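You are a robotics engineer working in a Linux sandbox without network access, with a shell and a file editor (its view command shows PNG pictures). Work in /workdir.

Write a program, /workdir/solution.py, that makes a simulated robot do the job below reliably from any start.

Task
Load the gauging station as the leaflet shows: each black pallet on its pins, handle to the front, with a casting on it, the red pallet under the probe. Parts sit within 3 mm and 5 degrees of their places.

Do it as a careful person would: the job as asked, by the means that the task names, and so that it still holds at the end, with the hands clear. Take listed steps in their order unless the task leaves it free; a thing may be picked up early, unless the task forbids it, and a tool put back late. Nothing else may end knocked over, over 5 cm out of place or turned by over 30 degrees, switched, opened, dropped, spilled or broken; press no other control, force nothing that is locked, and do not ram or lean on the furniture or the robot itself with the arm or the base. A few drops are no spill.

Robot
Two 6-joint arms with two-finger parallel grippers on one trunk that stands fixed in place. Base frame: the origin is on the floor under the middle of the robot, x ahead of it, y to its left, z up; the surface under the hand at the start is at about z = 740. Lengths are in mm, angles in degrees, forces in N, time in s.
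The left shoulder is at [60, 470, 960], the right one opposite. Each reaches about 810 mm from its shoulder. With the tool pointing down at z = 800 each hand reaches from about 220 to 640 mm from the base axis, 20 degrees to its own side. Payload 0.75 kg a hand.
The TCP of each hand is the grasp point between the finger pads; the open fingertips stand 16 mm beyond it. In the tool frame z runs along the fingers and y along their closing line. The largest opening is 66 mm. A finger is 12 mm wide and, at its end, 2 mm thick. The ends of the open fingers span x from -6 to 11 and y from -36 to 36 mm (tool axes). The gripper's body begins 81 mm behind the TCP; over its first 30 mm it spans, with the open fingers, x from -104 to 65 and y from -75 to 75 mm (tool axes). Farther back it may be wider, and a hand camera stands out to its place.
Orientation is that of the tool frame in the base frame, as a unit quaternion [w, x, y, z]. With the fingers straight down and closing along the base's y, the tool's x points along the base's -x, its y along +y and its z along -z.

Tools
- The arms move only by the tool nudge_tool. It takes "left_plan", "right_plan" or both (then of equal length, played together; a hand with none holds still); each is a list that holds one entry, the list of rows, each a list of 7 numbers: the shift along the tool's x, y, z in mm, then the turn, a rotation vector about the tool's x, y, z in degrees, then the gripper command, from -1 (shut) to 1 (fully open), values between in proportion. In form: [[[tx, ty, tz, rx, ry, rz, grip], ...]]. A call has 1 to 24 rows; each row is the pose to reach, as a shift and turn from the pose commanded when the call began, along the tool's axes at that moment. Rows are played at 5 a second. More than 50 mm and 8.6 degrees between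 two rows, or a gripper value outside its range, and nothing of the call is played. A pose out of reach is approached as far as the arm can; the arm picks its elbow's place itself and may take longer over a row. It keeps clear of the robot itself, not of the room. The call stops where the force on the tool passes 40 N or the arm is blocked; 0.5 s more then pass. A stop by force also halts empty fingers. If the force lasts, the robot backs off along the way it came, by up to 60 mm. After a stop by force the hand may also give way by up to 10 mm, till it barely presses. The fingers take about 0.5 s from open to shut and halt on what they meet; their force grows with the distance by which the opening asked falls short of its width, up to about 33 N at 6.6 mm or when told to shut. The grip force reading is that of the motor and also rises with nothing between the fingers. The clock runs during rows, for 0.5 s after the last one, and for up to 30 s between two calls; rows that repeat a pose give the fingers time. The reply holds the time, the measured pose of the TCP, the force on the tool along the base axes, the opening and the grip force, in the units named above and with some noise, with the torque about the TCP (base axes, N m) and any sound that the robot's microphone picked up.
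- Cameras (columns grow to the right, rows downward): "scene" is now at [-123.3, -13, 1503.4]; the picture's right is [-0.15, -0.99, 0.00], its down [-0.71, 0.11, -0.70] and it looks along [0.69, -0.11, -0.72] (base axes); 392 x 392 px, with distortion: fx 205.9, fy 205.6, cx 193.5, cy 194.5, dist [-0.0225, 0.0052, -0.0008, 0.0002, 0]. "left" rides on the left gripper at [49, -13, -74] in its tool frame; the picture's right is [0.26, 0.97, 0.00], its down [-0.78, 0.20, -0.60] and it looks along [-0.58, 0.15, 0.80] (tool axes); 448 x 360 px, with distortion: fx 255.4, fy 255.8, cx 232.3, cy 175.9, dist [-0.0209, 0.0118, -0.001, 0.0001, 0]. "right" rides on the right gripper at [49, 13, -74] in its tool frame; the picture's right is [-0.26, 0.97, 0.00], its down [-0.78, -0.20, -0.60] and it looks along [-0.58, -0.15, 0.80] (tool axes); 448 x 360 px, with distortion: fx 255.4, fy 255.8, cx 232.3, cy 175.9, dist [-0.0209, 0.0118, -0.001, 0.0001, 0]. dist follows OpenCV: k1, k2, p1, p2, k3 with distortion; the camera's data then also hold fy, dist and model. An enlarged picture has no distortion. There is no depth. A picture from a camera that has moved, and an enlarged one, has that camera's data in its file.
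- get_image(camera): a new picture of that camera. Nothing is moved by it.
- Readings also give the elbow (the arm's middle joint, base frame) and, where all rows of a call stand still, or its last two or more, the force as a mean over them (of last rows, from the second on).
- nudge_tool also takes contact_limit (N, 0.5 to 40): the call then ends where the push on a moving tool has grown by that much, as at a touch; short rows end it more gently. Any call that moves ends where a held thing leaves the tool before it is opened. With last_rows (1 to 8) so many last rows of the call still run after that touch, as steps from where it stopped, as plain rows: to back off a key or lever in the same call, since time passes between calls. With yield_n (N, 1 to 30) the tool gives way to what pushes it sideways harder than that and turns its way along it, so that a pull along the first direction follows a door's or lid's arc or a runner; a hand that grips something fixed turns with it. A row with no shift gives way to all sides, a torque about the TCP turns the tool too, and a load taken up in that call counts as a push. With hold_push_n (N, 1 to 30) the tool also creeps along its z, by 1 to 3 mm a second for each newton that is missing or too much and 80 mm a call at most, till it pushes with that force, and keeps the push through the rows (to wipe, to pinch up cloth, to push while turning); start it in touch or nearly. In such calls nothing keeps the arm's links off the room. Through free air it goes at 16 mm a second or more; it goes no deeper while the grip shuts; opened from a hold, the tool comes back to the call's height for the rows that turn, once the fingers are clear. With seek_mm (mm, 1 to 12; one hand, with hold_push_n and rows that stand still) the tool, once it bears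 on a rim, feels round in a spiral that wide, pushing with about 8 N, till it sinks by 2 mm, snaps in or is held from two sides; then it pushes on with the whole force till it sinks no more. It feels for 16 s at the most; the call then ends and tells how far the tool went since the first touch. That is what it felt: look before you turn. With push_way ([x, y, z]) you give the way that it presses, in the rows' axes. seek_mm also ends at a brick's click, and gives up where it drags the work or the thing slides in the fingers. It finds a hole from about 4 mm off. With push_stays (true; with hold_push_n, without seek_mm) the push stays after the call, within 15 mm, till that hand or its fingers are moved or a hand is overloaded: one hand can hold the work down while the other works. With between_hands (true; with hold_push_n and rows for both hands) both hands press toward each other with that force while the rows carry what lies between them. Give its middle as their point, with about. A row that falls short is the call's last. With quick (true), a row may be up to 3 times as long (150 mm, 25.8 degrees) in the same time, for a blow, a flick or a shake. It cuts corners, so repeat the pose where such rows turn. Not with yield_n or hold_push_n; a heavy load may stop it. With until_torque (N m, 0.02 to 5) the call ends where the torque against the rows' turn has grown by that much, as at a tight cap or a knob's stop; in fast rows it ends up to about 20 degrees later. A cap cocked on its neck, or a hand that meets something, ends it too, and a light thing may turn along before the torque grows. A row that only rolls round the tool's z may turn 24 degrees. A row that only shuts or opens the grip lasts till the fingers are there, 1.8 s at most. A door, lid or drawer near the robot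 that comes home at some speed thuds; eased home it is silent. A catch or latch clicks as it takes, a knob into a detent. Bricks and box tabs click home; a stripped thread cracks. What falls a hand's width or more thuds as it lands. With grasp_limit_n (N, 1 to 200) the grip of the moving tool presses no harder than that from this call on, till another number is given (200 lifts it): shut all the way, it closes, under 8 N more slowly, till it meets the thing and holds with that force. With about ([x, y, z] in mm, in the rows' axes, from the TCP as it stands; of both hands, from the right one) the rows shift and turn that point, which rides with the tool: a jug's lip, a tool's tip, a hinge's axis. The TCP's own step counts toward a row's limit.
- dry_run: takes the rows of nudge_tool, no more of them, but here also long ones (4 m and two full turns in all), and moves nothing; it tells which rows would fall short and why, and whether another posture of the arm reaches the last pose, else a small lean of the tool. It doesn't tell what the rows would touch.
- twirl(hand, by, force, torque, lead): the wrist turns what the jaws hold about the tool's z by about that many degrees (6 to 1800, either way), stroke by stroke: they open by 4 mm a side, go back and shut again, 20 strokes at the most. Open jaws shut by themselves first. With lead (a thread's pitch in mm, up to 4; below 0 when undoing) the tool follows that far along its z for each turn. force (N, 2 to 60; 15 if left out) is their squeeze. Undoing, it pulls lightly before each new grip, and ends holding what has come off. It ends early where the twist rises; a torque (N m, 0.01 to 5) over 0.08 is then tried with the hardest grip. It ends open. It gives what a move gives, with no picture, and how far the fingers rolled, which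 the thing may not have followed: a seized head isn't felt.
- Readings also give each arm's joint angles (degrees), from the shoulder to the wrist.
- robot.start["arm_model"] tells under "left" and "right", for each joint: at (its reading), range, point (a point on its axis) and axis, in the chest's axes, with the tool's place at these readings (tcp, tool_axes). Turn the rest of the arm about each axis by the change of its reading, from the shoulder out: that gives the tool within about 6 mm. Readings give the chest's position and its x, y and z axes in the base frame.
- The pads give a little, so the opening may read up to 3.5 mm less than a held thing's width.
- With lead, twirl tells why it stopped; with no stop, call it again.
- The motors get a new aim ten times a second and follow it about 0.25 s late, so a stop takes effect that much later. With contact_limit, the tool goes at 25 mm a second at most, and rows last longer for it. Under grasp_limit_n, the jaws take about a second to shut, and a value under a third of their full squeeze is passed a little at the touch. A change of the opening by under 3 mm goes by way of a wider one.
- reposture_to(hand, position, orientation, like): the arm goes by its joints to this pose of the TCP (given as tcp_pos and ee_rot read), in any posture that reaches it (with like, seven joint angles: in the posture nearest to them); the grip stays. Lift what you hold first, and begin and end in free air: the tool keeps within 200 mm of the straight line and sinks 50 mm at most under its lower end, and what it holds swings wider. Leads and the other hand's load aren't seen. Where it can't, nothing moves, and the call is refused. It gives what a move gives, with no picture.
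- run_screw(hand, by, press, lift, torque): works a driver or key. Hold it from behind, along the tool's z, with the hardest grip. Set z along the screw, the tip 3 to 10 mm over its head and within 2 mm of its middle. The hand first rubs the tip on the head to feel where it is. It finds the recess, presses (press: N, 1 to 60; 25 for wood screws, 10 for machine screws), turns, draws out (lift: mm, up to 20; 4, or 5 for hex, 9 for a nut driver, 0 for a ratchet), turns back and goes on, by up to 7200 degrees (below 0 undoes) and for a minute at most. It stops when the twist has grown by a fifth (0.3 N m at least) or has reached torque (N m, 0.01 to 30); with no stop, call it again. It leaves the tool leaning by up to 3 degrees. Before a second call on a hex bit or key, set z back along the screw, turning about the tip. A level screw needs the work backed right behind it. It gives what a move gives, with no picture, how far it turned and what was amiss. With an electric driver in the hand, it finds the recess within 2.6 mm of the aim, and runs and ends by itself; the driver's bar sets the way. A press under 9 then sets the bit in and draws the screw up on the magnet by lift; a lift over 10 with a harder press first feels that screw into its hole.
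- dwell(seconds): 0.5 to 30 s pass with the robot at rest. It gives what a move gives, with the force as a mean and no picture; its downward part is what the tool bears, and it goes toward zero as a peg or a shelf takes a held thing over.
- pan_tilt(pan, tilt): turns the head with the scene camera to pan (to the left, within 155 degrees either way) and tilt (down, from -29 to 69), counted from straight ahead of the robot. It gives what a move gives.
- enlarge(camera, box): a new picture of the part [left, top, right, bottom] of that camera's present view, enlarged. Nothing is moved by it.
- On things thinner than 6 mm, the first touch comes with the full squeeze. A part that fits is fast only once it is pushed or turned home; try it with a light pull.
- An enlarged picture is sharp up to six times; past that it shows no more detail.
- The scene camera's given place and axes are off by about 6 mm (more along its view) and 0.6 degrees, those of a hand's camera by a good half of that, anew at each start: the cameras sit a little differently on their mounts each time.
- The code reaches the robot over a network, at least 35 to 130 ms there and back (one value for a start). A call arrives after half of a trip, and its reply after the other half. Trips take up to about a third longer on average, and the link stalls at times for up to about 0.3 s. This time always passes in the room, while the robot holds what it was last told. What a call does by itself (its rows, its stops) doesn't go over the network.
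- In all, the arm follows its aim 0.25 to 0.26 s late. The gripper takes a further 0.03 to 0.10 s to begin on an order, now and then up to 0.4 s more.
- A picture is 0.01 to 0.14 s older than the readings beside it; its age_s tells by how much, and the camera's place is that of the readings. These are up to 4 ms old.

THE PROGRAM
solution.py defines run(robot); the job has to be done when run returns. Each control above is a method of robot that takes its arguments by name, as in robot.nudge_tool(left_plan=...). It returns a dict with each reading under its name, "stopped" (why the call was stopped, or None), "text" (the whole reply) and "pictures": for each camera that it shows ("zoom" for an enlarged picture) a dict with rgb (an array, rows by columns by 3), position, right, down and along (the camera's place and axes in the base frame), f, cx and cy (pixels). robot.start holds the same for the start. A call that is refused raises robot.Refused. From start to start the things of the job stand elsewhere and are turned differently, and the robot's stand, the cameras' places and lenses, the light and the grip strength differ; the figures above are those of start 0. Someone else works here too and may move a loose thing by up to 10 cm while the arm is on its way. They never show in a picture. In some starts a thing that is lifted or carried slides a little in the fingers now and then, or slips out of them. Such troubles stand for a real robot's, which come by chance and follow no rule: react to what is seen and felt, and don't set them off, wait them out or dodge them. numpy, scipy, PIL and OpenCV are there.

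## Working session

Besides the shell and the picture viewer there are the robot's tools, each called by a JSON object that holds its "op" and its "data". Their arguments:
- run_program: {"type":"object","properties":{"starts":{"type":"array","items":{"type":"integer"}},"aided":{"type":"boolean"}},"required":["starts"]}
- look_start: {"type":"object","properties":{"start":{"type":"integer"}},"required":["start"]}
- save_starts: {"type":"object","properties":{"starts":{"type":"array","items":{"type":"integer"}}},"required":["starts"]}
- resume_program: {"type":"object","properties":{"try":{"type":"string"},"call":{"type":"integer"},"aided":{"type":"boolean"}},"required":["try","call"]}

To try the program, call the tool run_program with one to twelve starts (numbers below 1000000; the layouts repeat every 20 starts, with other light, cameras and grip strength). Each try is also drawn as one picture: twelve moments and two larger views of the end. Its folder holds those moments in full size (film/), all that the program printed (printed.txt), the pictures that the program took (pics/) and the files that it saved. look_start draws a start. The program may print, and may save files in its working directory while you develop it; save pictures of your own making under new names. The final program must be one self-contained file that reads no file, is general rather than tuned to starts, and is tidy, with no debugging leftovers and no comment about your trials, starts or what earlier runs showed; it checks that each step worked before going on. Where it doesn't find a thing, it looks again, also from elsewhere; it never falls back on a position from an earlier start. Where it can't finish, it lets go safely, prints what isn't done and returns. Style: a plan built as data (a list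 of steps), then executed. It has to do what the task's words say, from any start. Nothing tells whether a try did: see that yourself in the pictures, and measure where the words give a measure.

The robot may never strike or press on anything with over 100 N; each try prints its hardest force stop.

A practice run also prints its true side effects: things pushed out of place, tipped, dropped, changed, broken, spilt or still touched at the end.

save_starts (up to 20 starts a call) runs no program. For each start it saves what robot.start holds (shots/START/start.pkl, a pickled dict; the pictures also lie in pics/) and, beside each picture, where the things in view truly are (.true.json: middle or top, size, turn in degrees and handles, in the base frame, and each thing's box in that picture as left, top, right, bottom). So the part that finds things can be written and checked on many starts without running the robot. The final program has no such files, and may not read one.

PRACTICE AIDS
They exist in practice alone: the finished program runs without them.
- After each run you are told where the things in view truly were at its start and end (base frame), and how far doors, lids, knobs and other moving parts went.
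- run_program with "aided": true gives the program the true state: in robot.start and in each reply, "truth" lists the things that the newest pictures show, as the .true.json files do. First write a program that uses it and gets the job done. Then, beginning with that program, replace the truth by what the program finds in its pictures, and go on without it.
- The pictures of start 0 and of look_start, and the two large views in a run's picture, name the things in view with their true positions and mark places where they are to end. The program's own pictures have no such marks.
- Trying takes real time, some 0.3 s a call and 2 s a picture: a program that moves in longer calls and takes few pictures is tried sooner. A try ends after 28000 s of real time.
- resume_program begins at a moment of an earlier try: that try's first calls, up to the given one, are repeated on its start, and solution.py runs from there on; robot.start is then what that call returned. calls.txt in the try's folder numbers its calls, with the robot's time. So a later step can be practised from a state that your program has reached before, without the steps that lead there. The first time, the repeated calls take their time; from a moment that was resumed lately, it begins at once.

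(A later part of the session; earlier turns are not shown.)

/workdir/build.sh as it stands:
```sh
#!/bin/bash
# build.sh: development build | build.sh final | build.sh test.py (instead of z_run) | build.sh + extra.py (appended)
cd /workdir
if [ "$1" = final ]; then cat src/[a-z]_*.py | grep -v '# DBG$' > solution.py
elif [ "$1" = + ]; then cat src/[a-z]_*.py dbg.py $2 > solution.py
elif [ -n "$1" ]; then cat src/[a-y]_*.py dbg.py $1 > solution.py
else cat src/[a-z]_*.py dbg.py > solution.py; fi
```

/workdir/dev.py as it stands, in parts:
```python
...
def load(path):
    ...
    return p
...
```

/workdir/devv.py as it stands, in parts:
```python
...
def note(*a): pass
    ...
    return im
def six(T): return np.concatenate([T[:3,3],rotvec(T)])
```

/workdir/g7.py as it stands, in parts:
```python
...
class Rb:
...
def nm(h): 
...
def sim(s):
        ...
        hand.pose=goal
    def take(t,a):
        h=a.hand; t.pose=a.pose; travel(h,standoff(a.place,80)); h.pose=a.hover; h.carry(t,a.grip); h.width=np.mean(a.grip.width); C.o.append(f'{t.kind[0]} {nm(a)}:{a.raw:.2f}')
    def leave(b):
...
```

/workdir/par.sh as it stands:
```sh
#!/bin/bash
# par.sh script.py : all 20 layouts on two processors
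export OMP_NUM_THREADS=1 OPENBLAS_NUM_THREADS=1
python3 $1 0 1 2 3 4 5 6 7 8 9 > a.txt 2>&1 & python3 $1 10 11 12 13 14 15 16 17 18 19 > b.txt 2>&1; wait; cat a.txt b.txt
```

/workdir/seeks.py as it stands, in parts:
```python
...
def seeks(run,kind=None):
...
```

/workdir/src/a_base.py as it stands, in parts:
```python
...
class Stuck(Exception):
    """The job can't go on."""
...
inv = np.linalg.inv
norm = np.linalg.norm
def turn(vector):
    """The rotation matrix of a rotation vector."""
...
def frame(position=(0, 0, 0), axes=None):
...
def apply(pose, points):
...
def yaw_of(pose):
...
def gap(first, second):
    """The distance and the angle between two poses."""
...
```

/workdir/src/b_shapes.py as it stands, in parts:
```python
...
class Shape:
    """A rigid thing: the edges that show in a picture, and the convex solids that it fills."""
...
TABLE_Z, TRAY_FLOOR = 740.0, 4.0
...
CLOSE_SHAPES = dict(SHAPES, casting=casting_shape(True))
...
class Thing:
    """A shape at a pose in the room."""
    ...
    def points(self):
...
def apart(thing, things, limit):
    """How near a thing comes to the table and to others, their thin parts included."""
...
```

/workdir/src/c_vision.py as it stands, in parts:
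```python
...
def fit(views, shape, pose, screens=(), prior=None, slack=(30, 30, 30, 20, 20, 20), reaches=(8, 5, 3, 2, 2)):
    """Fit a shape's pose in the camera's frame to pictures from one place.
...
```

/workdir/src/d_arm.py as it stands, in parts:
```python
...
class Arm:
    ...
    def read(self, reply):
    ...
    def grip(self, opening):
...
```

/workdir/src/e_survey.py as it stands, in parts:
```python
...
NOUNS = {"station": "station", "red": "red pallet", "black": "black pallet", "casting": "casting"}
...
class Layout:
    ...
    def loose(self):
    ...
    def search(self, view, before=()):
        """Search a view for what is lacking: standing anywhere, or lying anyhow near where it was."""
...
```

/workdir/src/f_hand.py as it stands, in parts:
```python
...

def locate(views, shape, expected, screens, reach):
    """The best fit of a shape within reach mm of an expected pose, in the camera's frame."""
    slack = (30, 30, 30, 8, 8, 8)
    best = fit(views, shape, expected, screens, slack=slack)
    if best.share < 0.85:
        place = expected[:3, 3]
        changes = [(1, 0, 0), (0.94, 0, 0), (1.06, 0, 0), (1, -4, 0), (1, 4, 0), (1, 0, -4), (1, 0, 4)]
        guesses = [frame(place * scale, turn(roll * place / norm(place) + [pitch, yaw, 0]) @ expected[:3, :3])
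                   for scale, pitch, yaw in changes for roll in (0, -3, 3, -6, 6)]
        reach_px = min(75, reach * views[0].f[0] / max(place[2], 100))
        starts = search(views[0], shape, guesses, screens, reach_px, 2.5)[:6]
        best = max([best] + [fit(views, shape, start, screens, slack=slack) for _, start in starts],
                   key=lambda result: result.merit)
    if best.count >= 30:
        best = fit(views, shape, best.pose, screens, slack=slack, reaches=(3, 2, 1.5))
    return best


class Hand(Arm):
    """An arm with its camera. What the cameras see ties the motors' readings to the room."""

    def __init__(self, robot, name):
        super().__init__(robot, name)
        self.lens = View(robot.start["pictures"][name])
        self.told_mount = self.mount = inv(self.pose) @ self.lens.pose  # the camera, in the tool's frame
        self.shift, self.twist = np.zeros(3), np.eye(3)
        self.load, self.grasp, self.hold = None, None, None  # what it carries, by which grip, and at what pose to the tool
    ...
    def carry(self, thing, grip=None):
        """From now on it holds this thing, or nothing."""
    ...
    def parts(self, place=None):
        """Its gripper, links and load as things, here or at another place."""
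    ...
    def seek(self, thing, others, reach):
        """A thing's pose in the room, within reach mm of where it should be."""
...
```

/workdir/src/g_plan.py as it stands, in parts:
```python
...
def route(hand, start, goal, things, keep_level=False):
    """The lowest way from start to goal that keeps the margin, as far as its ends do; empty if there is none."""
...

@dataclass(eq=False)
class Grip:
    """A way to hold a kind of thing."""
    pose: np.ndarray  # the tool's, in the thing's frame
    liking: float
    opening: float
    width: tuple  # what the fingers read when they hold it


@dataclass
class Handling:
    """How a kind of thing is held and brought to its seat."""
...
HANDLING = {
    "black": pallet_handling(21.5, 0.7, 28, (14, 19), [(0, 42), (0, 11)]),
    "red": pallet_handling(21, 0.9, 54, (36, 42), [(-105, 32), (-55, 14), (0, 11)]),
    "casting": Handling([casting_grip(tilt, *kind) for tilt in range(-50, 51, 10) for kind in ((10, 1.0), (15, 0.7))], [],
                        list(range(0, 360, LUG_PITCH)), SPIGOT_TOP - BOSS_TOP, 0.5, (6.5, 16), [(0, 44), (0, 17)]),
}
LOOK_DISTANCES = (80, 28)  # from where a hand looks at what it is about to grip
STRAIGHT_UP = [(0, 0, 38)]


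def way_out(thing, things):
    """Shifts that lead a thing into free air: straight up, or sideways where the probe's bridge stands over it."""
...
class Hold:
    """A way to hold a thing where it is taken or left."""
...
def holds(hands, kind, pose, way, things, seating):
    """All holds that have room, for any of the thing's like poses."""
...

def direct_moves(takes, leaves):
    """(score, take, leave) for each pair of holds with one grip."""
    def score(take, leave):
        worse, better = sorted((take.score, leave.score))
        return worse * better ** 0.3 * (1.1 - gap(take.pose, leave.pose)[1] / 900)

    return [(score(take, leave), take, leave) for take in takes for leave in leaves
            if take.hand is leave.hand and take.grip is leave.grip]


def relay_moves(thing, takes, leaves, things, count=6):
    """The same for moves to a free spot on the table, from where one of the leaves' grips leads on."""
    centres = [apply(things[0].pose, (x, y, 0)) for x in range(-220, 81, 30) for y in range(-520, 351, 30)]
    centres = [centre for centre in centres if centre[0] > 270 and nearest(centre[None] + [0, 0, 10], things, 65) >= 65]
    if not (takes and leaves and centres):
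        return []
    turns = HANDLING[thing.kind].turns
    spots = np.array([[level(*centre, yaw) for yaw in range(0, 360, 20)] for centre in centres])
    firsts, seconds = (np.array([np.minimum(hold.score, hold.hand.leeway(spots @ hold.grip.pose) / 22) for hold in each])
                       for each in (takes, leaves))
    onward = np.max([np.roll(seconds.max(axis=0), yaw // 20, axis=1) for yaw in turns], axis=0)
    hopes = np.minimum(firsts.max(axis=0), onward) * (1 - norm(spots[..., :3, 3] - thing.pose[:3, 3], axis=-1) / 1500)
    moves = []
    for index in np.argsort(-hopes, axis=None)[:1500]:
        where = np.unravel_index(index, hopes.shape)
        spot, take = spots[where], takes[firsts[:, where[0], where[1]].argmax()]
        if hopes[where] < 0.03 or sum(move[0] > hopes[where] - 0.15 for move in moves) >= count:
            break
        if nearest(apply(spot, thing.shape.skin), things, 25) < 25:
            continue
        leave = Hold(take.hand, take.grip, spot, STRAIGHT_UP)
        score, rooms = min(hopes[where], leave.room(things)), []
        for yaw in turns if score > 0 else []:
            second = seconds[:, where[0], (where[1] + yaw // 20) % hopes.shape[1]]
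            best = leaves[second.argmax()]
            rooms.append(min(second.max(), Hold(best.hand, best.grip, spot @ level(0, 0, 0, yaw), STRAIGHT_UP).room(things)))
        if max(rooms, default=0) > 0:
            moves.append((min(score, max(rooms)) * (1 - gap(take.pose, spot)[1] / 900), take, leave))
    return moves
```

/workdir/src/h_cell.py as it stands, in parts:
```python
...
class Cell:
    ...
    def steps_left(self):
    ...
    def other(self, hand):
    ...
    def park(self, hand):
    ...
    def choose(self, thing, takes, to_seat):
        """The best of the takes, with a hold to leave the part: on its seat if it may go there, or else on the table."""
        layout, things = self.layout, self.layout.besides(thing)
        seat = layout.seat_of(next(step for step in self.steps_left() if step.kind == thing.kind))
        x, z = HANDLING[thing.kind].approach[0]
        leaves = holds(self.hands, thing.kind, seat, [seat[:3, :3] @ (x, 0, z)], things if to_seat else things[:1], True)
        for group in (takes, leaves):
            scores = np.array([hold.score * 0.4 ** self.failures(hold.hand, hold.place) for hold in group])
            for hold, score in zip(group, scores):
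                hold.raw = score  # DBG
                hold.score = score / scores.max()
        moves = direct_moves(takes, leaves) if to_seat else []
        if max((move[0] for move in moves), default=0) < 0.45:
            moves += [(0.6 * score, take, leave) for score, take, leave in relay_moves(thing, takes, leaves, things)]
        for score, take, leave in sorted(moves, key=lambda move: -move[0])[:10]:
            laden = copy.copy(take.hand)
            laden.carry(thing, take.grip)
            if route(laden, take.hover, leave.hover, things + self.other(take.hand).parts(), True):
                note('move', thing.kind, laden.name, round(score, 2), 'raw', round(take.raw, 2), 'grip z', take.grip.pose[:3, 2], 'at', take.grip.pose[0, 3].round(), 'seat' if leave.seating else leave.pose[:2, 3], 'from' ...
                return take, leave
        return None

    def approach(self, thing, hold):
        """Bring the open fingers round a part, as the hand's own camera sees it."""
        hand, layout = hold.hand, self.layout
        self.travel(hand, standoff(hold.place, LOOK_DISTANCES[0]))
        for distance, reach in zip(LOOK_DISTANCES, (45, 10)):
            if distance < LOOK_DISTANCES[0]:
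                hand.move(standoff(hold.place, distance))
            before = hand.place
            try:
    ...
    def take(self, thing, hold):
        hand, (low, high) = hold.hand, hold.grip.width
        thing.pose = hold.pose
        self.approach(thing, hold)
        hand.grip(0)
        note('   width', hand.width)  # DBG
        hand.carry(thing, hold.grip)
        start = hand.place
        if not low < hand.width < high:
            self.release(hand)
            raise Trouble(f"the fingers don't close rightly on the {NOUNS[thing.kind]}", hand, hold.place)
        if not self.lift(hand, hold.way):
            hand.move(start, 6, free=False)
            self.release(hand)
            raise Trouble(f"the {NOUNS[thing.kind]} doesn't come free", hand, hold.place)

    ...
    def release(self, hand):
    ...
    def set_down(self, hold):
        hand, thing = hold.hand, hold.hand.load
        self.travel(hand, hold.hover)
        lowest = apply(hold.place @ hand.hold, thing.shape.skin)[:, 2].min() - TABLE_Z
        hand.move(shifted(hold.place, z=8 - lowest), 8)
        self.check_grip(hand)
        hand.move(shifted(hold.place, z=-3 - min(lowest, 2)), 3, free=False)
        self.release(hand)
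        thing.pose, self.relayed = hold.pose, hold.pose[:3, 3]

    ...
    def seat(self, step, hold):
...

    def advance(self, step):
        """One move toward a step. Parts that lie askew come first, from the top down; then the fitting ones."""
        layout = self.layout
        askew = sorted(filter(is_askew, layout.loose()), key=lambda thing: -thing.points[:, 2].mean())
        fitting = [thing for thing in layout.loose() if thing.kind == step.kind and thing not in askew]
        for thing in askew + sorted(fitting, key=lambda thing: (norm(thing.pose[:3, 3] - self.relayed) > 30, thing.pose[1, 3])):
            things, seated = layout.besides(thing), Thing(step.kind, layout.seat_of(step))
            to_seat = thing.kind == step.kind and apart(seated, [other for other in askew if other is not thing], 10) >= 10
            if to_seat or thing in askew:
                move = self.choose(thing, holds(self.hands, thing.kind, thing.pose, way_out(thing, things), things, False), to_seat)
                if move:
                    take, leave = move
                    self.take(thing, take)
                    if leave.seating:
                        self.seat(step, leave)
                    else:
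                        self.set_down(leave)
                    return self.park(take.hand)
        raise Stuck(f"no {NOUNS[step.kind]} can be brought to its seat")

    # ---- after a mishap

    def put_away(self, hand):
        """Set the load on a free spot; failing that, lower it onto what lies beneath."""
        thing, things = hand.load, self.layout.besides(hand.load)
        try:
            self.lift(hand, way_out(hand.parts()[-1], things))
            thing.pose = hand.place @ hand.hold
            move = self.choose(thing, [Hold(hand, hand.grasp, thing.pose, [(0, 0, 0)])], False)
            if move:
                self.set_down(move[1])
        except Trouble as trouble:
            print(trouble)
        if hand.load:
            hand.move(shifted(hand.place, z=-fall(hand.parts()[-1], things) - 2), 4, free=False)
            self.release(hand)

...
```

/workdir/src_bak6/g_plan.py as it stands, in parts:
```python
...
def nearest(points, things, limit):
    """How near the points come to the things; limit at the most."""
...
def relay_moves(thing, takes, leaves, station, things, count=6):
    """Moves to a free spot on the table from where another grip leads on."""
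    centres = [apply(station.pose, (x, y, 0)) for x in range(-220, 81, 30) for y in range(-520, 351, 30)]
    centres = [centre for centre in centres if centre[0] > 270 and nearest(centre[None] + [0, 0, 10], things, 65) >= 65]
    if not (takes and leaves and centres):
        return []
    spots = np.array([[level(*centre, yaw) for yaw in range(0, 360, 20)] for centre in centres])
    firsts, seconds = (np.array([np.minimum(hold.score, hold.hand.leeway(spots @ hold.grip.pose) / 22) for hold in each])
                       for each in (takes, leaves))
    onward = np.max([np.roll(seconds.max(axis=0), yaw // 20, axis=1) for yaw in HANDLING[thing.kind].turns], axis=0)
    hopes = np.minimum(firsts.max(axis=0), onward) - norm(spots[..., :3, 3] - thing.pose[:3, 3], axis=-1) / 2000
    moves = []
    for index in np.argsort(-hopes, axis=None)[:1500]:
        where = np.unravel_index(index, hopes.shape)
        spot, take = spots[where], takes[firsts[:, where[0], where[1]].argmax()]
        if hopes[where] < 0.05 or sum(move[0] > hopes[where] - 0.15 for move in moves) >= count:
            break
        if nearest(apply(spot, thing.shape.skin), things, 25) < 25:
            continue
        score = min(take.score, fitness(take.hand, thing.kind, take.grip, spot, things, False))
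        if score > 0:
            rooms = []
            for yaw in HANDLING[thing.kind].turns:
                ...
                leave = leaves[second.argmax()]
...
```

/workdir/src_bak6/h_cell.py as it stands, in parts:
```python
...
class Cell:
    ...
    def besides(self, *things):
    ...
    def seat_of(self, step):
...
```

View /workdir/view/m.png

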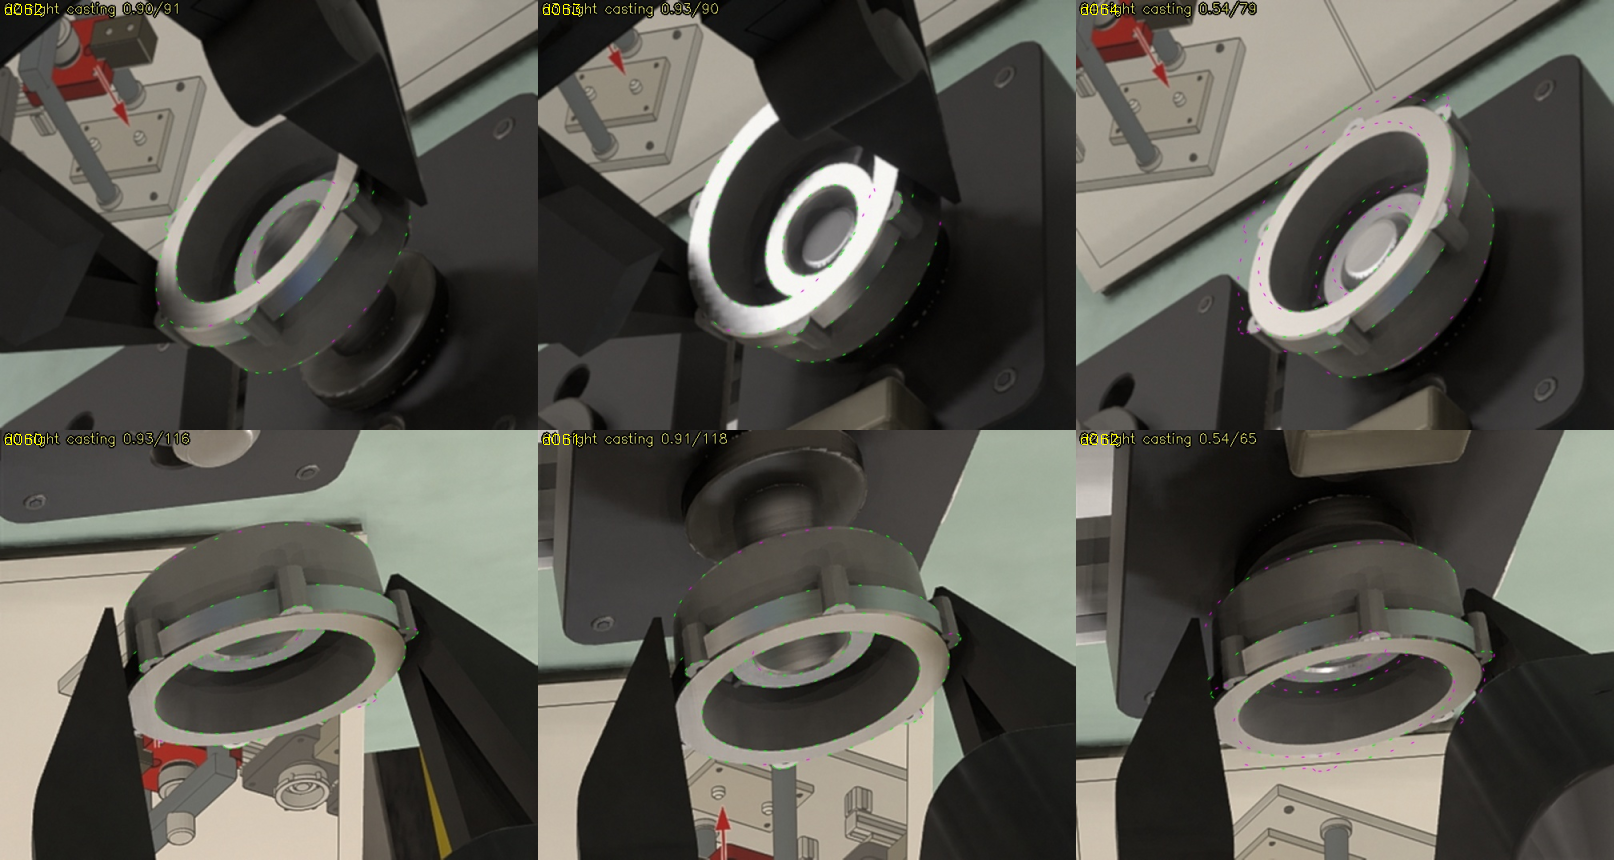

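```bash
cd /workdir && python3 - <<'E'
def sub(path, old, new):
    s=open(path).read(); assert s.count(old)==1, (path, old, s.count(old)); open(path,'w').write(s.replace(old,new))
s=open('src/f_hand.py').read()
a=s.index('def locate('); b=s.index('class Hand(Arm)')
s=s[:a]+'''def locate(views, shape, expected, screens, reach):
    """The best fit of a shape within reach mm of an expected pose, in the camera's frame."""
    slack, place = (30, 30, 30, 8, 8, 8), expected[:3, 3]
    reach_px = min(75, reach * views[0].f[0] / max(place[2], 100))
    best = fit(views, shape, expected, screens, slack=slack)
    for tilt, enough in ((4, 0.85), (9, 0.8), (15, 0.75)):
        if best.share < enough:
            leans = [tilt * turn((0, 0, yaw))[0] for yaw in range(0, 360, 90 if tilt < 5 else 45)]
            changes = [(scale, 0) for scale in (0.94, 1, 1.06)] + [(1, lean) for lean in leans]
            guesses = [frame(place * scale, turn(roll * place / norm(place) + lean) @ expected[:3, :3])
                       for scale, lean in changes for roll in (0, -3, 3, -6, 6)]
            starts = search(views[0], shape, guesses, screens, reach_px, 2.5)[:6]
            best = max([best] + [fit(views, shape, start, screens, slack=slack) for _, start in starts],
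                       key=lambda result: result.merit)
    if best.count >= 30:
        best = fit(views, shape, best.pose, screens, slack=slack, reaches=(3, 2, 1.5))
    return best


'''+s[b:]
open('src/f_hand.py','w').write(s)
sub('src/h_cell.py','''        self.release(hand)
        thing.pose = watcher.seek(''','''        self.release(hand)
        thing.pose = hold.pose
        thing.pose = watcher.seek(''')
E
cat > j7.py <<'E'
from seeks import *
import collections
R=collections.defaultdict(list)
for r in sorted(glob.glob('runs/05[12]_*')):
    SK,_=pickle.load(open(r+'/seeks.pkl','rb'))
    for s in SK: R[s['kind']].append(s['share'])
    if min(s['share'] for s in SK)<.78:
      for s in seeks(r):
        if s['share']<.78:
            k=s['kind'].split()[-1]; sh=CLOSE_SHAPES[k] if s['edges'] is None else Shape([s['edges'].astype(float)])
            if k=='red' and s['share']>.5: continue
            t0=time.time(); f=locate(s['views'],sh,s['expected'],s['screens'],s['reach'])
            print(r[5:],s['n'],s['kind'],round(s['share'],2),s['count'],'->',round(f.share,2),f.count,six(inv(s['expected'])@f.pose).round(1),f'{time.time()-t0:.1f}s')
for k,v in R.items(): print(k,len(v),np.sort(v)[:14])
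E
python3 j7.py
```

```text
051_start301 31 group station 0.78 227 -> 0.77 224 [ 7.7  7.2  0.7  1.7 -3.4  2. ] 1.5s
051_start303 2 group black 0.72 107 -> 0.72 107 [ 0.7 -4.4  0.8 -0.3  0.4 -0.6] 0.8s
051_start303 13 group black 0.27 31 -> 0.28 32 [-2.1 -2.2  1.4 -9.7 -0.7 -1.7] 0.8s
051_start303 47 casting 0.76 108 -> 0.76 108 [-0.5  0.   0.3  0.1  2.4 -0.1] 3.9s
051_start304 12 group black 0.23 19 -> 0.27 28 [ 0.5 21.4 -9.6  9.9 -3.8 -0.6] 0.8s
051_start304 49 group station 0.77 338 -> 0.77 339 [-11.9  26.4  34.5  -0.4   6.2  -3.5] 1.8s
051_start304 51 group station 0.76 555 -> 0.76 555 [-0.   0.   0.5 -0.1  0.2  0.1] 0.7s
051_start304 56 casting 0.75 100 -> 0.75 100 [-0.5 -0.6  1.6 -0.6  4.3 -0.7] 3.1s
051_start307 39 casting 0.77 116 -> 0.77 116 [ 0.2 -0.2  0.1  0.   0.  -0.1] 3.7s
051_start314 48 group station 0.76 475 -> 0.75 474 [-0.7  0.1 -0.9 -0.2  0.2 -0.1] 0.7s
051_start314 58 casting 0.74 109 -> 0.74 109 [-0.4 -0.6  0.6 -1.4  2.5  0.1] 7.4s
051_start314 62 casting 0.43 65 -> 0.43 65 [ 6.5  2.8 10.3  2.6 -5.2  5.8] 5.5s
051_start314 70 group station 0.74 428 -> 0.74 429 [ 0.3 -0.7  1.7  0.4 -0.6 -0.2] 1.0s
051_start315 24 black 0.77 117 -> 0.83 125 [0.4 0.3 0.5 1.  0.1 0.2] 0.8s
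052_start402 69 group station 0.56 200 -> 0.56 201 [-2.5 -2.7 -2.5 -0.2 -0.4  0.1] 1.0s
052_start408 2 group black 0.25 39 -> 0.26 40 [ -9.5 -10.2  -2.9  -2.9   1.2  -8.1] 0.9s
052_start410 5 group black 0.78 100 -> 0.78 101 [ 1.7 -5.6 -2.1 -1.2 -0.2 -0.1] 0.6s
052_start412 5 group station 0.77 236 -> 0.77 237 [ 0.4 -0.9 -2.   0.6 -0.3 -0.2] 0.5s
052_start412 62 casting 0.54 65 -> 0.95 110 [ 1.9 -0.2  0.9 -0.6 -9.7  0. ] 4.0s
052_start412 73 group red 0.09 12 -> 0.09 12 [ 51.8 -27.8   0.6   7.3  -3.2  -2.5] 8.2s
052_start413 25 black 0.74 131 -> 0.76 134 [ 0.4 -0.5  0.3 -0.1 -0.1 -0.1] 3.1s
052_start413 30 group station 0.78 368 -> 0.78 369 [-1.8  3.8  1.8  0.4  1.7 -1.3] 1.4s
052_start414 50 group casting 0.21 26 -> 0.22 28 [ 4.9 11.  -2.3 -3.8  1.2 -7.2] 1.0s
052_start415 64 casting 0.54 79 -> 0.95 120 [-1.8 -0.2 -4.8 -1.2 10.5 -0.5] 5.4s
052_start415 82 group station 0.78 534 -> 0.78 534 [ 0.   0.3 -0.5 -0.  -0.2  0.1] 0.9s
052_start419 2 group black 0.07 12 -> 0.11 14 [-5.2 13.4  4.  -0.3  1.7 -8.2] 1.1s
052_start437 25 group black 0.22 27 -> 0.22 31 [-13.1 -24.5 -17.9 -24.3  13.1  11.2] 10.2s
group black 191 [0.07 0.22 0.23 0.25 0.27 0.72 0.78 0.82 0.82 0.82 0.83 0.83 0.84 0.84]
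group station 354 [0.56 0.74 0.76 0.76 0.77 0.77 0.78 0.78 0.78 0.78 0.78 0.78 0.78 0.79]
black 473 [0.74 0.77 0.79 0.8  0.81 0.81 0.81 0.81 0.81 0.82 0.82 0.83 0.83 0.83]
group casting 170 [0.21 0.81 0.81 0.83 0.84 0.84 0.85 0.85 0.85 0.85 0.85 0.85 0.86 0.86]
casting 438 [0.43 0.54 0.54 0.74 0.75 0.76 0.77 0.79 0.79 0.8  0.81 0.81 0.82 0.82]
group red 71 [0.09 0.74 0.79 0.82 0.83 0.83 0.83 0.84 0.84 0.84 0.84 0.84 0.85 0.85]
red 177 [0.6  0.61 0.61 0.61 0.62 0.63 0.64 0.66 0.67 0.67 0.68 0.69 0.7  0.71]
```

```bash
cd /workdir && python3 - <<'E'
def sub(path, old, new):
    s=open(path).read(); assert s.count(old)==1, (path, old, s.count(old)); open(path,'w').write(s.replace(old,new))
p='src/h_cell.py'
s=open(p).read()
a=s.index('    def advance(self, step):'); b=s.index('    # ---- after a mishap')
s=s[:a]+'''    def next_move(self, step):
        """Parts that lie askew come first, from the top down; then the fitting ones, till one has a fair move."""
        layout, seated, moves = self.layout, Thing(step.kind, self.layout.seat_of(step)), []
        askew = sorted(filter(is_askew, layout.loose()), key=lambda thing: -thing.points[:, 2].mean())
        fitting = [thing for thing in layout.loose() if thing.kind == step.kind and thing not in askew]
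        for thing in askew + sorted(fitting, key=lambda thing: (norm(thing.pose[:3, 3] - self.relayed) > 30, thing.pose[1, 3])):
            things = layout.besides(thing)
            to_seat = thing.kind == step.kind and apart(seated, [other for other in askew if other is not thing], 10) >= 10
            if to_seat or thing in askew:
                move = self.choose(thing, holds(self.hands, thing.kind, thing.pose, way_out(thing, things), things, False), to_seat)
                if move and (thing in askew or move.score > 0.3):
                    return move
                moves += [move] if move else []
        if not moves:
            raise Stuck(f"no {NOUNS[step.kind]} can be brought to its seat")
        return max(moves, key=lambda move: move.score)

    def advance(self, step):
        """One move toward a step."""
        move = self.next_move(step)
        note('move', move.thing.kind, move.take.hand.name, round(move.score, 2), 'raw', round(move.take.raw, 2), round(getattr(move.leave, 'raw', 0), 2), 'grip z', move.take.grip.pose[:3, 2], 'at', move.take.grip.pose[0, 3].round(), 'seat' if move.leave.seating else move.leave.pose[:2, 3], 'from', six(move.thing.pose))  # DBG
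        self.take(move.thing, move.take)
        if move.leave.seating:
            self.seat(step, move.leave)
        else:
            self.set_down(move.leave)
        self.park(move.take.hand)

'''+s[b:]
a=s.index("        moves = direct_moves(takes, leaves) if to_seat else []"); b=s.index("    def approach(self, thing, hold):")
s=s[:a]+'''        moves = direct_moves(thing, takes, leaves) if to_seat else []
        if all(move.score < 0.45 for move in moves):
            moves += relay_moves(thing, takes, leaves, things)
        for move in sorted(moves, key=lambda move: -move.score)[:10]:
            laden = copy.copy(move.take.hand)
            laden.carry(thing, move.take.grip)
            if route(laden, move.take.hover, move.leave.hover, things + self.other(move.take.hand).parts(), True):
                return move
        return None

'''+s[b:]
s=s.replace("self.set_down(move[1])","self.set_down(move.leave)")
open(p,'w').write(s)
p='src/g_plan.py'
sub(p,'''def direct_moves(takes, leaves):
    """(score, take, leave) for each pair of holds with one grip."""''','''@dataclass
class Move:
    """A thing's way from one hold to another with the same grip."""
    thing: Thing
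    take: Hold
    leave: Hold
    score: float


def direct_moves(thing, takes, leaves):
    """A move for each pair of holds with one hand and grip."""''')
sub(p,"    return [(score(take, leave), take, leave) for take","    return [Move(thing, take, leave, score(take, leave)) for take")
sub(p,'''    """The same for moves to a free spot''','''    """Moves to a free spot''')
sub(p,"sum(move[0] > hopes[where] - 0.15 for move in moves)","sum(move.score > RELAY_LIKING * (hopes[where] - 0.15) for move in moves)")
sub(p,"            moves.append((min(score, max(rooms)) * (1 - gap(take.pose, spot)[1] / 900), take, leave))","            moves.append(Move(thing, take, leave, RELAY_LIKING * min(score, max(rooms)) * (1 - gap(take.pose, spot)[1] / 900)))")
sub(p,"STRAIGHT_UP = [(0, 0, 38)]\n","STRAIGHT_UP = [(0, 0, 38)]\nRELAY_LIKING = 0.6  # for setting a thing down on its way and gripping it anew\n")
E
./build.sh; time ./par.sh g6.py | cut -c1-330
```

```text
0: 23s eye [-124.   -0. 1496.] s[100] l[100] t[95] r[100 0,1,0 z-5 t0] b[95 1,1,-0 z2 t1] b[96 -1,0,-0 z1 t0] b[88 0,-0,-0 z2 t1] c[99 0,1,-0 z-2 t1] c[98 1,1,-0 z-4 t1] c[95 1,1,-0 z-1 t0] 
1: 20s eye [-126.    0. 1500.] s[98] l[98] t[100] r[98 1,-4,1 z-7 t1] b[96 1,-4,-0 z-1 t0] b[91 1,-4,0 z-0 t0] b[92 0,-3,0 z0 t0] c[100 1,-3,0 z-2 t2] c[100 1,-3,0 z-5 t2] c[100 1,-3,0 z-7 t2] 
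2: 20s eye [-118.   -1. 1491.] s[98] l[100] t[100] r[92 5,-13,-0 z-7 t1] b[96 2,-13,-0 z-3 t1] b[93 3,-12,-1 z3 t1] b[92 2,-12,-1 z-2 t1] c[99 4,-11,-1 z-6 t2] c[99 4,-11,0 z-11 t4] c[98 4,-12,0 z-6 t2] 
3: 20s eye [-134.   -2. 1506.] s[99] l[90] t[100] r[94 -1,-8,0 z-4 t1] b[96 -2,-8,-0 z-2 t0] b[94 -2,-8,0 z-2 t0] b[91 -2,-7,-1 z1 t0] c[100 -1,-7,0 z-7 t3] c[100 -1,-6,0 z-8 t3] c[100 -0,-7,0 z-12 t4] 
4: 21s eye [-127.    0. 1498.] s[99] l[100] t[100] r[94 -1,7,1 z-3 t0] b[94 1,6,0 z-1 t0] b[93 -0,6,0 z2 t0] b[92 -1,5,-0 z1 t1] c[100 1,5,0 z-2 t1] c[100 1,5,1 z-3 t1] c[100 0,5,0 z-5 t2] 
5: 20s eye [-133.   -1. 1506.] s[99] l[100] t[96] r[93 -3,4,0 z-9 t0] b[97 -4,4,0 z2 t1] b[96 -3,5,-1 z3 t1] b[90 -3,4,0 z2 t1] c[100 -2,4,-0 z-5 t2] c[100 -2,4,0 z-6 t2] c[99 -2,5,-0 z-3 t2] 
6: 22s eye [-122.    1. 1492.] s[99] l[100] t[100] r[96 2,5,-1 z-11 t0] b[95 3,5,0 z1 t0] b[94 3,5,0 z-1 t1] b[92 3,4,0 z1 t0] c[98 3,4,0 z-9 t2] c[98 4,4,0 z-10 t3] c[96 4,4,0 z-9 t2] 
7: 15s eye [-120.   -0. 1495.] s[99] l[100] t[100] r[93 3,-15,-1 z-7 t1] b[96 1,-14,-0 z-3 t1] b[94 2,-13,-0 z1 t0] b[91 2,-14,-1 z-2 t1] c[100 2,-13,-0 z-5 t2] c[100 3,-13,-0 z-14 t3] c[100 3,-13,0 z-9 t3] 
8: 16s eye [-118.    1. 1489.] s[99] l[100] t[100] r[96 5,16,-0 z-13 t1] b[96 6,15,0 z-6 t1] b[95 9,14,0 z4 t1] b[92 7,13,0 z3 t0] c[100 7,12,0 z-8 t2] c[100 7,12,0 z-8 t2] c[96 6,14,-0 z-6 t2] 
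9: 18s eye [-134.   -0. 1503.] s[99] l[99] t[97] r[91 -4,2,0 z-12 t0] b[95 -4,1,-0 z1 t1] b[92 -3,0,0 z3 t2] b[94 -3,1,-1 z4 t1] c[100 -2,-0,-0 z-7 t2] c[100 -2,1,0 z-8 t2] c[100 -2,1,-0 z-7 t2] 
10: 22s eye [-133.   -1. 1504.] s[98] l[99] t[100] r[92 -4,-16,0 z-3 t1] b[95 -6,-16,-0 z-1 t1] b[94 -4,-15,-1 z3 t1] b[92 -5,-15,0 z1 t1] c[98 -4,-14,-0 z-3 t1] c[94 -4,-15,-0 z-4 t1] c[93 -4,-14,-0 z-4 t1] 
11: 20s eye [-126.   -1. 1501.] s[98] l[97] t[97] r[97 0,-9,-0 z1 t1] b[92 -1,-8,0 z-2 t1] b[93 -1,-7,0 z-0 t1] b[89 -0,-8,-0 z3 t1] c[100 0,-7,-1 z-4 t2] c[100 -0,-7,-1 z-10 t2] c[98 -0,-7,-1 z-1 t1] 
12: 20s eye [-113.    1. 1485.] s[99] l[100] t[100] r[99 5,3,0 z-5 t0] b[97 5,2,0 z1 t0] b[93 5,2,-0 z1 t0] b[90 5,2,-0 z-3 t0] c[100 6,2,-0 z-4 t1] c[100 6,2,-0 z-5 t2] c[100 5,2,-0 z-6 t1] 
13: 20s eye [-129.   -0. 1498.] s[100] l[100] t[100] r[91 1,-2,-1 z-4 t1] b[94 -0,-1,0 z-0 t0] b[91 0,-0,0 z3 t0] b[91 -0,-1,-1 z-0 t0] c[100 1,-0,0 z-2 t1] c[100 0,0,0 z0 t1] c[100 0,0,0 z-3 t1] 
14: 21s eye [-126.   -0. 1495.] s[100] l[98] t[100] r[95 2,-3,-0 z-1 t0] b[97 1,-3,-1 z-2 t0] b[94 2,-2,-0 z1 t0] b[93 1,-3,-0 z-1 t0] c[100 2,-2,-0 z-6 t2] c[98 2,-2,-0 z-5 t2] c[96 2,-2,-0 z-4 t2] 
15: 20s eye [-115.    2. 1484.] s[99] l[100] t[100] r[98 10,-9,0 z1 t0] b[95 8,-10,-0 z-1 t1] b[93 8,-10,-1 z-2 t1] b[92 9,-8,-1 z0 t1] c[99 9,-8,-0 z-4 t2] c[98 8,-8,-0 z-7 t2] c[92 9,-9,-0 z-8 t2] 
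16: 18s eye [-127.    0. 1501.] s[99] l[100] t[95] r[95 -2,14,-0 z-9 t0] b[95 -1,12,0 z-3 t1] b[93 -0,10,0 z5 t0] b[92 -0,9,0 z1 t0] c[100 1,10,-0 z-5 t2] c[100 0,10,0 z-4 t1] c[100 -0,9,0 z-6 t1] 
17: 18s eye [-125.    0. 1495.] s[100] l[100] t[97] r[96 2,-9,-0 z-5 t1] b[95 1,-9,-0 z-1 t1] b[93 1,-8,0 z2 t0] b[93 2,-9,-1 z-0 t1] c[97 3,-7,0 z-13 t3] c[94 3,-8,0 z-5 t2] c[93 3,-8,0 z-6 t3] 
18: 17s eye [-131.    0. 1498.] s[99] l[100] t[100] r[98 0,-2,0 z-4 t0] b[96 -1,-2,0 z1 t0] b[94 -1,-3,-1 z1 t0] b[93 -0,-2,-0 z0 t0] c[100 -0,-2,0 z-5 t1] c[100 -0,-2,-0 z-5 t2] c[100 -0,-2,-0 z-7 t2] 
19: 18s eye [-122.    0. 1496.] s[99] l[100] t[100] r[98 1,7,0 z-5 t0] b[98 0,5,-0 z-1 t0] b[93 1,6,0 z2 t0] b[93 2,7,-1 z-0 t0] c[100 2,6,-0 z-6 t2] c[100 2,6,-1 z-6 t2] c[96 2,6,-1 z-3 t2] 
real	3m14.499s
user	4m6.959s
sys	1m52.886s
```

```bash
cd /workdir && sed -i 's/def take(t,a):/def take(t,a):/' g7.py && time ./par.sh g7.py | sed -E 's/ \[x[^]]*\]//g; s/ e[0-9]+\/[0-9]+\/[0-9]+//g'
```

```text
0 40s b r-69/0:1.00/1.00 | b l-69/0:1.00>[339 105] | b r-69/20:0.58/0.87 | b l-69/20:0.92>[519 256] | b l-69/-30:0.88/0.81 | c r4/-10:0.95/0.77 | c r7/-30:0.85/0.52 | c l7/-30:0.32/0.41 | r r0/0:0.90>[ 491 -464] | r r-73/17L:0.70/0.15
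1 79s b r-69/20:0.92>[ 271 -498] | b r-69/10:0.96/0.96 | b l-69/-40:0.84/0.84 | b l-69/0:1.00/0.94 | c r3/0:0.76/0.89 | c r4/-10:0.85/0.70 | c r3/0:1.00>[ 541 -468] | c r-1/20:0.89/0.46 | r r-73/17L:0.70/0.15
2 37s b r-69/0:1.00/1.00 | b l-69/0:1.00>[352  64] | b r-69/20:0.90/0.92 | b l-73/17L:0.70/0.61 | c r3/0:1.00/0.89 | c r-1/20:0.90/0.68 | c l-1/20:0.53/0.46 | r r-0/-10:0.79>[ 533 -476] | r r-73/17L:0.70/0.15
3 39s b r-69/10:0.79/0.60 | b l-69/-20:0.92/0.92 | b l-69/0:1.00/1.00 | c r-1/20:0.47/0.46 | c l3/0:1.00/0.89 | c l3/0:1.00/0.89 | r r-69/0:1.00>[ 448 -332] | r r-73/17L:0.70/0.15
4 65s b r-69/0:0.74/1.00 | b l-69/-30:0.88/0.86 | b l-69/0:1.00/1.00 | c r3/0:0.74/0.89 | c r4/-10:0.95/0.77 | c r1/10:0.83>[ 331 -430] | c r-2/30:0.49/0.52 | r r-69/0:1.00>[ 541 -549] | r r-73/17L:0.70/0.15
5 49s b r-69/0:0.89/0.64 | b l-69/0:1.00/1.00 | b l-69/-10:0.96/0.96 | c r6/-20:0.26/0.66 | c l1/10:0.89/0.77 | c l3/0:1.00/0.89 | r r-73/-10L:0.63/0.09
6 35s b r-69/0:1.00>[ 344 -312] | b r-73/20L:0.64/0.59 | b l-69/-20:0.92/0.92 | b l-69/0:1.00/1.00 | c r-4/40:0.56/0.38 | c l7/-30:0.64/0.61 | c l1/10:0.78/0.77 | r r-73/17L:0.70/0.15
7 29s b r-69/0:0.53/1.00 | b l-69/-20:0.92/0.92 | b l-69/0:1.00/1.00 | c r3/0:1.00/0.89 | c r1/10:0.83/0.66 | c l1/10:0.80/0.77 | r r-69/0:1.00>[ 481 -458] | r r-73/17L:0.70/0.15
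8 25s b r-73/17L:0.61/0.50 | b l-69/-30:0.88/0.83 | b l-69/-20:0.92/0.92 | c r8/-40:0.67/0.50 | c l-2/30:0.70/0.27 | c l8/-40:0.30/0.57 | r r-73/17L:0.70/0.15
9 32s b r-69/0:0.76/1.00 | b l-69/-10:0.96/0.96 | b l-69/0:1.00/1.00 | c r3/0:1.00/0.36 | c r-1/20:0.67/0.43 | c l3/0:1.00/0.89 | r r-73/-10L:0.61/0.09
10 38s b r-69/0:1.00>[ 415 -270] | b r-73/20L:0.64/0.45 | b l-69/-30:0.88/0.60 | b l-69/20:0.92>[565 390] | b l-69/-10:0.96/0.95 | c r-2/30:0.68>[ 415 -120] | c r-4/40:0.56/0.18 | c l7/-30:0.84/0.28 | c l-1/20:0.77/0.64 | r r0/0:0.88>[ 535 -360] | r r-73/17L:0.70/0.15
11 42s b r-69/10:0.96/0.46 | b l-69/-10:0.96/0.96 | b l-69/0:1.00/1.00 | c l1/10:0.50/0.66 | c l3/0:1.00/0.89 | c l3/0:1.00/0.89 | r r-73/17L:0.61/0.15
12 49s b r-69/10:0.96/0.46 | b l-69/-10:0.96/0.96 | b l-69/0:1.00/1.00 | c r4/-10:0.85/0.77 | c r1/10:0.93>[ 306 -363] | c r-2/30:0.54/0.52 | c l1/10:0.24/0.66 | r r-73/17L:0.70/0.15
13 44s b r-69/0:0.64/1.00 | b l-69/-10:0.96/0.96 | b l-69/0:1.00/1.00 | c r1/10:0.95/0.77 | c l1/10:0.56/0.66 | c l3/0:1.00/0.89 | r r-69/0:1.00>[ 480 -425] | r r-73/17L:0.70/0.15
14 34s b r-69/0:1.00/0.82 | b l-69/10:0.96>[551 242] | b l-69/-50:0.80/0.53 | b l-69/-20:0.92/0.92 | c r6/-20:0.67/0.68 | c r7/-30:0.85/0.28 | c l-1/20:0.58/0.46 | r r-73/17L:0.56/0.15
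15 41s b l-69/0:1.00>[559 386] | b l-69/-30:0.88/0.66 | b l-69/-10:0.96/0.96 | b r-69/0:1.00>[ 349 -124] | b l-69/-40:0.56/0.84 | c l-2/30:0.85/0.27 | c l6/-20:0.90/0.68 | c l4/-10:0.95/0.77 | r r0/10:0.86>[ 498 -364] | r r-73/17L:0.70/0.15
16 57s b r-69/0:0.80/1.00 | b l-69/-20:0.92/0.92 | b l-69/0:1.00/1.00 | c r3/0:1.00/0.89 | c r3/0:1.00>[ 421 -406] | c r-1/20:0.90/0.54 | c l1/10:0.70/0.77 | r r-73/17L:0.63/0.15
17 32s b r-69/0:1.00>[ 391 -413] | b r-73/20L:0.64/0.36 | b l-69/-30:0.88/0.58 | b l-73/10L:0.63/0.67 | c r-4/40:0.80/0.09 | c l-1/20:0.89>[391 157] | c l-4/40:0.80/0.30 | !!no casting can be brought to its seat
18 30s b r-69/0:0.66/1.00 | b l-72/-10L:0.55/0.56 | b l-69/-10:0.96/0.96 | c r1/10:0.95/0.77 | c r-2/30:0.85/0.46 | c l-1/20:0.73/0.68 | r r-69/0:1.00>[ 440 -477] | r r-73/17L:0.70/0.15
19 23s b r-73/17L:0.70/0.58 | b l-69/-30:0.88/0.83 | b l-69/0:0.55/1.00 | c r-4/40:0.80/0.57 | c l8/-40:0.36/0.44 | c l-1/20:0.90/0.68 | r r-73/17L:0.57/0.15
real	7m12.739s
user	13m30.304s
sys	0m0.415s
```

```bash
cd /workdir && cat > j8.py <<'E'
from g7 import *
s=int(sys.argv[1]); C=sim(s)
try:
    for k in range(14):
        if C.steps_left(): C.advance(C.steps_left()[0])
except Stuck as e: print(e)
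L=C.layout; t=[x for x in L.loose() if x.kind=='casting'][0]; th=L.besides(t)
pickle.dump(([(x.kind,x.pose) for x in th],t.pose),open('j8.pkl','wb'))
print(six(t.pose),[(x.kind,six(x.pose).round()) for x in th])
takes=holds(C.hands,'casting',t.pose,STRAIGHT_UP,th,False); print([(nm(h),round(yaw_of(h.pose)),round(h.score,2)) for h in takes])
seat=L.seat_of(C.steps_left()[0]); leaves=holds(C.hands,'casting',seat,[(0,0,44)],th,True); print([(nm(h),round(yaw_of(h.pose)),round(h.score,2)) for h in leaves])
for g in (takes,leaves):
    m=max(h.score for h in g)
    for h in g: h.score/=m
M=direct_moves(t,takes,leaves)+relay_moves(t,takes,leaves,th)
for m in sorted(M,key=lambda m:-m.score)[:12]:
    l=copy.copy(m.take.hand); l.carry(t,m.take.grip)
    print(round(m.score,2),nm(m.take),round(yaw_of(m.take.pose)),m.leave.seating,six(m.leave.pose).round(),len(route(l,m.take.hover,m.leave.hover,th+C.other(m.take.hand).parts(),True)))
E
python3 j8.py 17
```

```text
no casting can be brought to its seat
[410.61 -82.52 744.     0.     0.     2.11] [('station', array([611.,  77., 740.,   0.,   0.,  -0.])), ('leaflet', array([761., 105., 740.,   0.,   0.,  -7.])), ('tray', array([393., -84., 740.,   0.,   0.,  -0.])), ('red', array([ 604., -341.,  740.,    0.,    0.,   16.])), ('black', array([611., 177., 802.,   0.,   0.,  -0.])), ('black', array([611., -23., 802.,   0.,   0.,  -0.])), ('black', array([611.,  77., 802.,   0.,   0.,  -0.])), ('casting', array([611.,  77., 824.,   0.,   0.,  -0.])), ('casting', array([611., -23., 824.,   0.,   0.,  60.]))]
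[('r9/-50', -178, np.float64(0.07)), ('r9/-50', -178, np.float64(0.18)), ('r8/-40', -178, 0.8), ('r8/-40', -178, 0.56), ('r7/-30', -178, 0.85), ('r7/-30', -178, 0.59), ('r6/-20', 2, np.float64(0.09)), ('r6/-20', -178, 0.9), ('r6/-20', 2, np.float64(0.08)), ('r6/-20', -178, 0.63), ('r4/-10', 2, np.float64(0.51)), ('r4/-10', -178, 0.95), ('r4/-10', 2, np.float64(0.37)), ('r4/-10', -178, 0.66), ('r3/0', 2, np.float64(0.85)), ('r3/0', -178, np.float64(0.89)), ('r3/0', 2, np.float64(0.62)), ('r3/0', -178, np.float64(0.64)), ('r1/10', 2, 0.95), ('r1/10', -178, np.float64(0.56)), ('r1/10', 2, 0.66), ('r1/10', -178, np.float64(0.41)), ('r-1/20', 2, 0.9), ('r-1/20', -178, np.float64(0.16)), ('r-1/20', 2, 0.63), ('r-1/20', -178, np.float64(0.13)), ('r-2/30', 2, 0.85), ('r-2/30', 2, 0.59), ('r-4/40', 2, 0.8), ('r-4/40', 2, 0.56), ('r-5/50', 2, np.float64(0.41)), ('r-5/50', 2, np.float64(0.36))]
[('l9/-50', 120, np.float64(0.07)), ('l9/-50', 180, np.float64(0.55)), ('l9/-50', 120, np.float64(0.2)), ('l9/-50', 180, np.float64(0.45)), ('l8/-40', 120, np.float64(0.17)), ('l8/-40', 180, np.float64(0.57)), ('l8/-40', 120, np.float64(0.35)), ('l8/-40', 180, 0.56), ('l7/-30', 120, np.float64(0.28)), ('l7/-30', 180, np.float64(0.61)), ('l7/-30', 120, np.float64(0.52)), ('l7/-30', 180, 0.59), ('l6/-20', 120, np.float64(0.51)), ('l6/-20', 180, np.float64(0.67)), ('l6/-20', 120, np.float64(0.45)), ('l6/-20', 180, np.float64(0.48)), ('l-1/20', 0, np.float64(0.62)), ('l-1/20', -60, np.float64(0.46)), ('l-1/20', 0, np.float64(0.44)), ('l-1/20', -60, np.float64(0.42)), ('l-2/30', 0, np.float64(0.61)), ('l-2/30', -60, np.float64(0.27)), ('l-2/30', 0, 0.59), ('l-2/30', -60, np.float64(0.52)), ('l-4/40', 0, np.float64(0.57)), ('l-4/40', -60, np.float64(0.1)), ('l-4/40', 0, 0.56), ('l-4/40', -60, np.float64(0.38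)), ('l-5/50', 0, np.float64(0.13)), ('l-5/50', -60, np.float64(0.25))]
```

```bash
cd /workdir && python3 - <<'E'
def sub(path, old, new):
    s=open(path).read(); assert s.count(old)==1, (path, old, s.count(old)); open(path,'w').write(s.replace(old,new))
p='src/g_plan.py'
sub(p,'''def relay_moves(thing, takes, leaves, things, count=6):
    """Moves to a free spot on the table, from where one of the leaves' grips leads on."""
    centres = [apply(things[0].pose, (x, y, 0)) for x in range(-220, 81, 30) for y in range(-520, 351, 30)]
    centres = [centre for centre in centres if centre[0] > 270 and nearest(centre[None] + [0, 0, 10], things, 65) >= 65]
    if not (takes and leaves and centres):
        return []
    turns = HANDLING[thing.kind].turns
''','''def free_centres(kind, things):
    """Where a part may be set down: on the table round the station, and a casting in the tray as well."""
    centres = [apply(things[0].pose, (x, y, 0)) for x in range(-220, 81, 30) for y in range(-520, 351, 30)]
    centres = [centre for centre in centres if centre[0] > 270 and nearest(centre[None] + [0, 0, 10], things, 65) >= 65]
    trays = [thing for thing in things if thing.kind == "tray" and kind == "casting"]
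    return centres + [apply(tray.pose, (0, y, TRAY_FLOOR)) for tray in trays for y in range(-100, 101, 20)]


def relay_moves(thing, takes, leaves, things, count=6):
    """Moves to a free spot from where one of the leaves' grips leads on, or at least the hand that is to go on."""
    centres, turns = free_centres(thing.kind, things), HANDLING[thing.kind].turns
    if not (takes and leaves and centres):
        return []
    leaves = leaves + [Hold(hand, grip, thing.pose, STRAIGHT_UP, score=0.1) for grip in HANDLING[thing.kind].grips
                       for hand in {hold.hand for hold in leaves} - {hold.hand for hold in takes}]
    margin = 15 if thing.kind == "casting" else 25
''')
sub(p,"if nearest(apply(spot, thing.shape.skin), things, 25) < 25:","if nearest(apply(spot, thing.shape.skin), things, margin) < margin:")
sub('src/h_cell.py',"thing.shape.skin)[:, 2].min() - TABLE_Z\n","thing.shape.skin)[:, 2].min() - hold.pose[2, 3]\n")
E
(OMP_NUM_THREADS=1 python3 g7.py 17 1 4 > a.txt & OMP_NUM_THREADS=1 python3 g7.py 10 12 16 > b.txt; wait; cat a.txt b.txt) | sed -E 's/ \[x[^]]*\]//g; s/ e[0-9]+\/[0-9]+\/[0-9]+//g'
```

```text
17 37s b r-69/0:1.00>[ 391 -413] | b r-73/20L:0.64/0.36 | b l-69/-30:0.88/0.58 | b l-73/10L:0.63/0.67 | c r-4/40:0.80/0.09 | c l-1/20:0.89>[391 157] | c r-1/20:0.90>[393  -4] | c l8/-40:0.72/0.33 | c l6/-20:0.90/0.67 | r r-73/-20L:0.64/0.08
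1 40s b r-69/20:0.92>[ 271 -498] | b r-69/10:0.96/0.96 | b l-69/-40:0.84/0.84 | b l-69/0:1.00/0.94 | c r3/0:0.76/0.89 | c r4/-10:0.85/0.70 | c r3/0:0.98>[ 270 -207] | c r-1/20:0.60/0.46 | r r-73/17L:0.70/0.15
4 38s b r-69/0:0.74/1.00 | b l-69/-30:0.88/0.86 | b l-69/0:1.00/1.00 | c r3/0:0.74/0.89 | c r4/-10:0.95/0.77 | c r1/10:0.93>[251 -97] | c l6/-20:0.40/0.46 | r r-69/0:1.00>[ 541 -549] | r r-73/17L:0.70/0.15
10 29s b r-69/0:1.00>[ 415 -270] | b r-73/20L:0.64/0.45 | b l-69/-30:0.88/0.60 | b l-69/20:0.92>[565 390] | b l-69/-10:0.96/0.95 | c r-2/30:0.68>[ 415 -120] | c r-4/40:0.56/0.18 | c l7/-30:0.84/0.28 | c l-1/20:0.77/0.64 | r r0/0:0.88>[ 535 -360] | r r-73/17L:0.70/0.15
12 43s b r-69/10:0.96/0.46 | b l-69/-10:0.96/0.96 | b l-69/0:1.00/1.00 | c r4/-10:0.85/0.77 | c r3/0:1.00>[ 284 -150] | c r3/0:1.00>[ 284 -150] | c r3/0:1.00>[ 284 -150] | c r3/0:1.00>[ 284 -150] | c r3/0:1.00>[ 284 -150] | c r3/0:1.00>[ 284 -150] | c r3/0:1.00>[ 284 -150] | c r3/0:1.00>[ 284 -150] | c r3/0:1.00>[ 284 -150] | c r3/0:1.00>[ 284 -150]
16 37s b r-69/0:0.80/1.00 | b l-69/-20:0.92/0.92 | b l-69/0:1.00/1.00 | c r3/0:1.00/0.89 | c r3/0:1.00>[ 271 -172] | c r-1/20:0.90/0.54 | c l1/10:0.70/0.77 | r r-73/17L:0.63/0.15
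```

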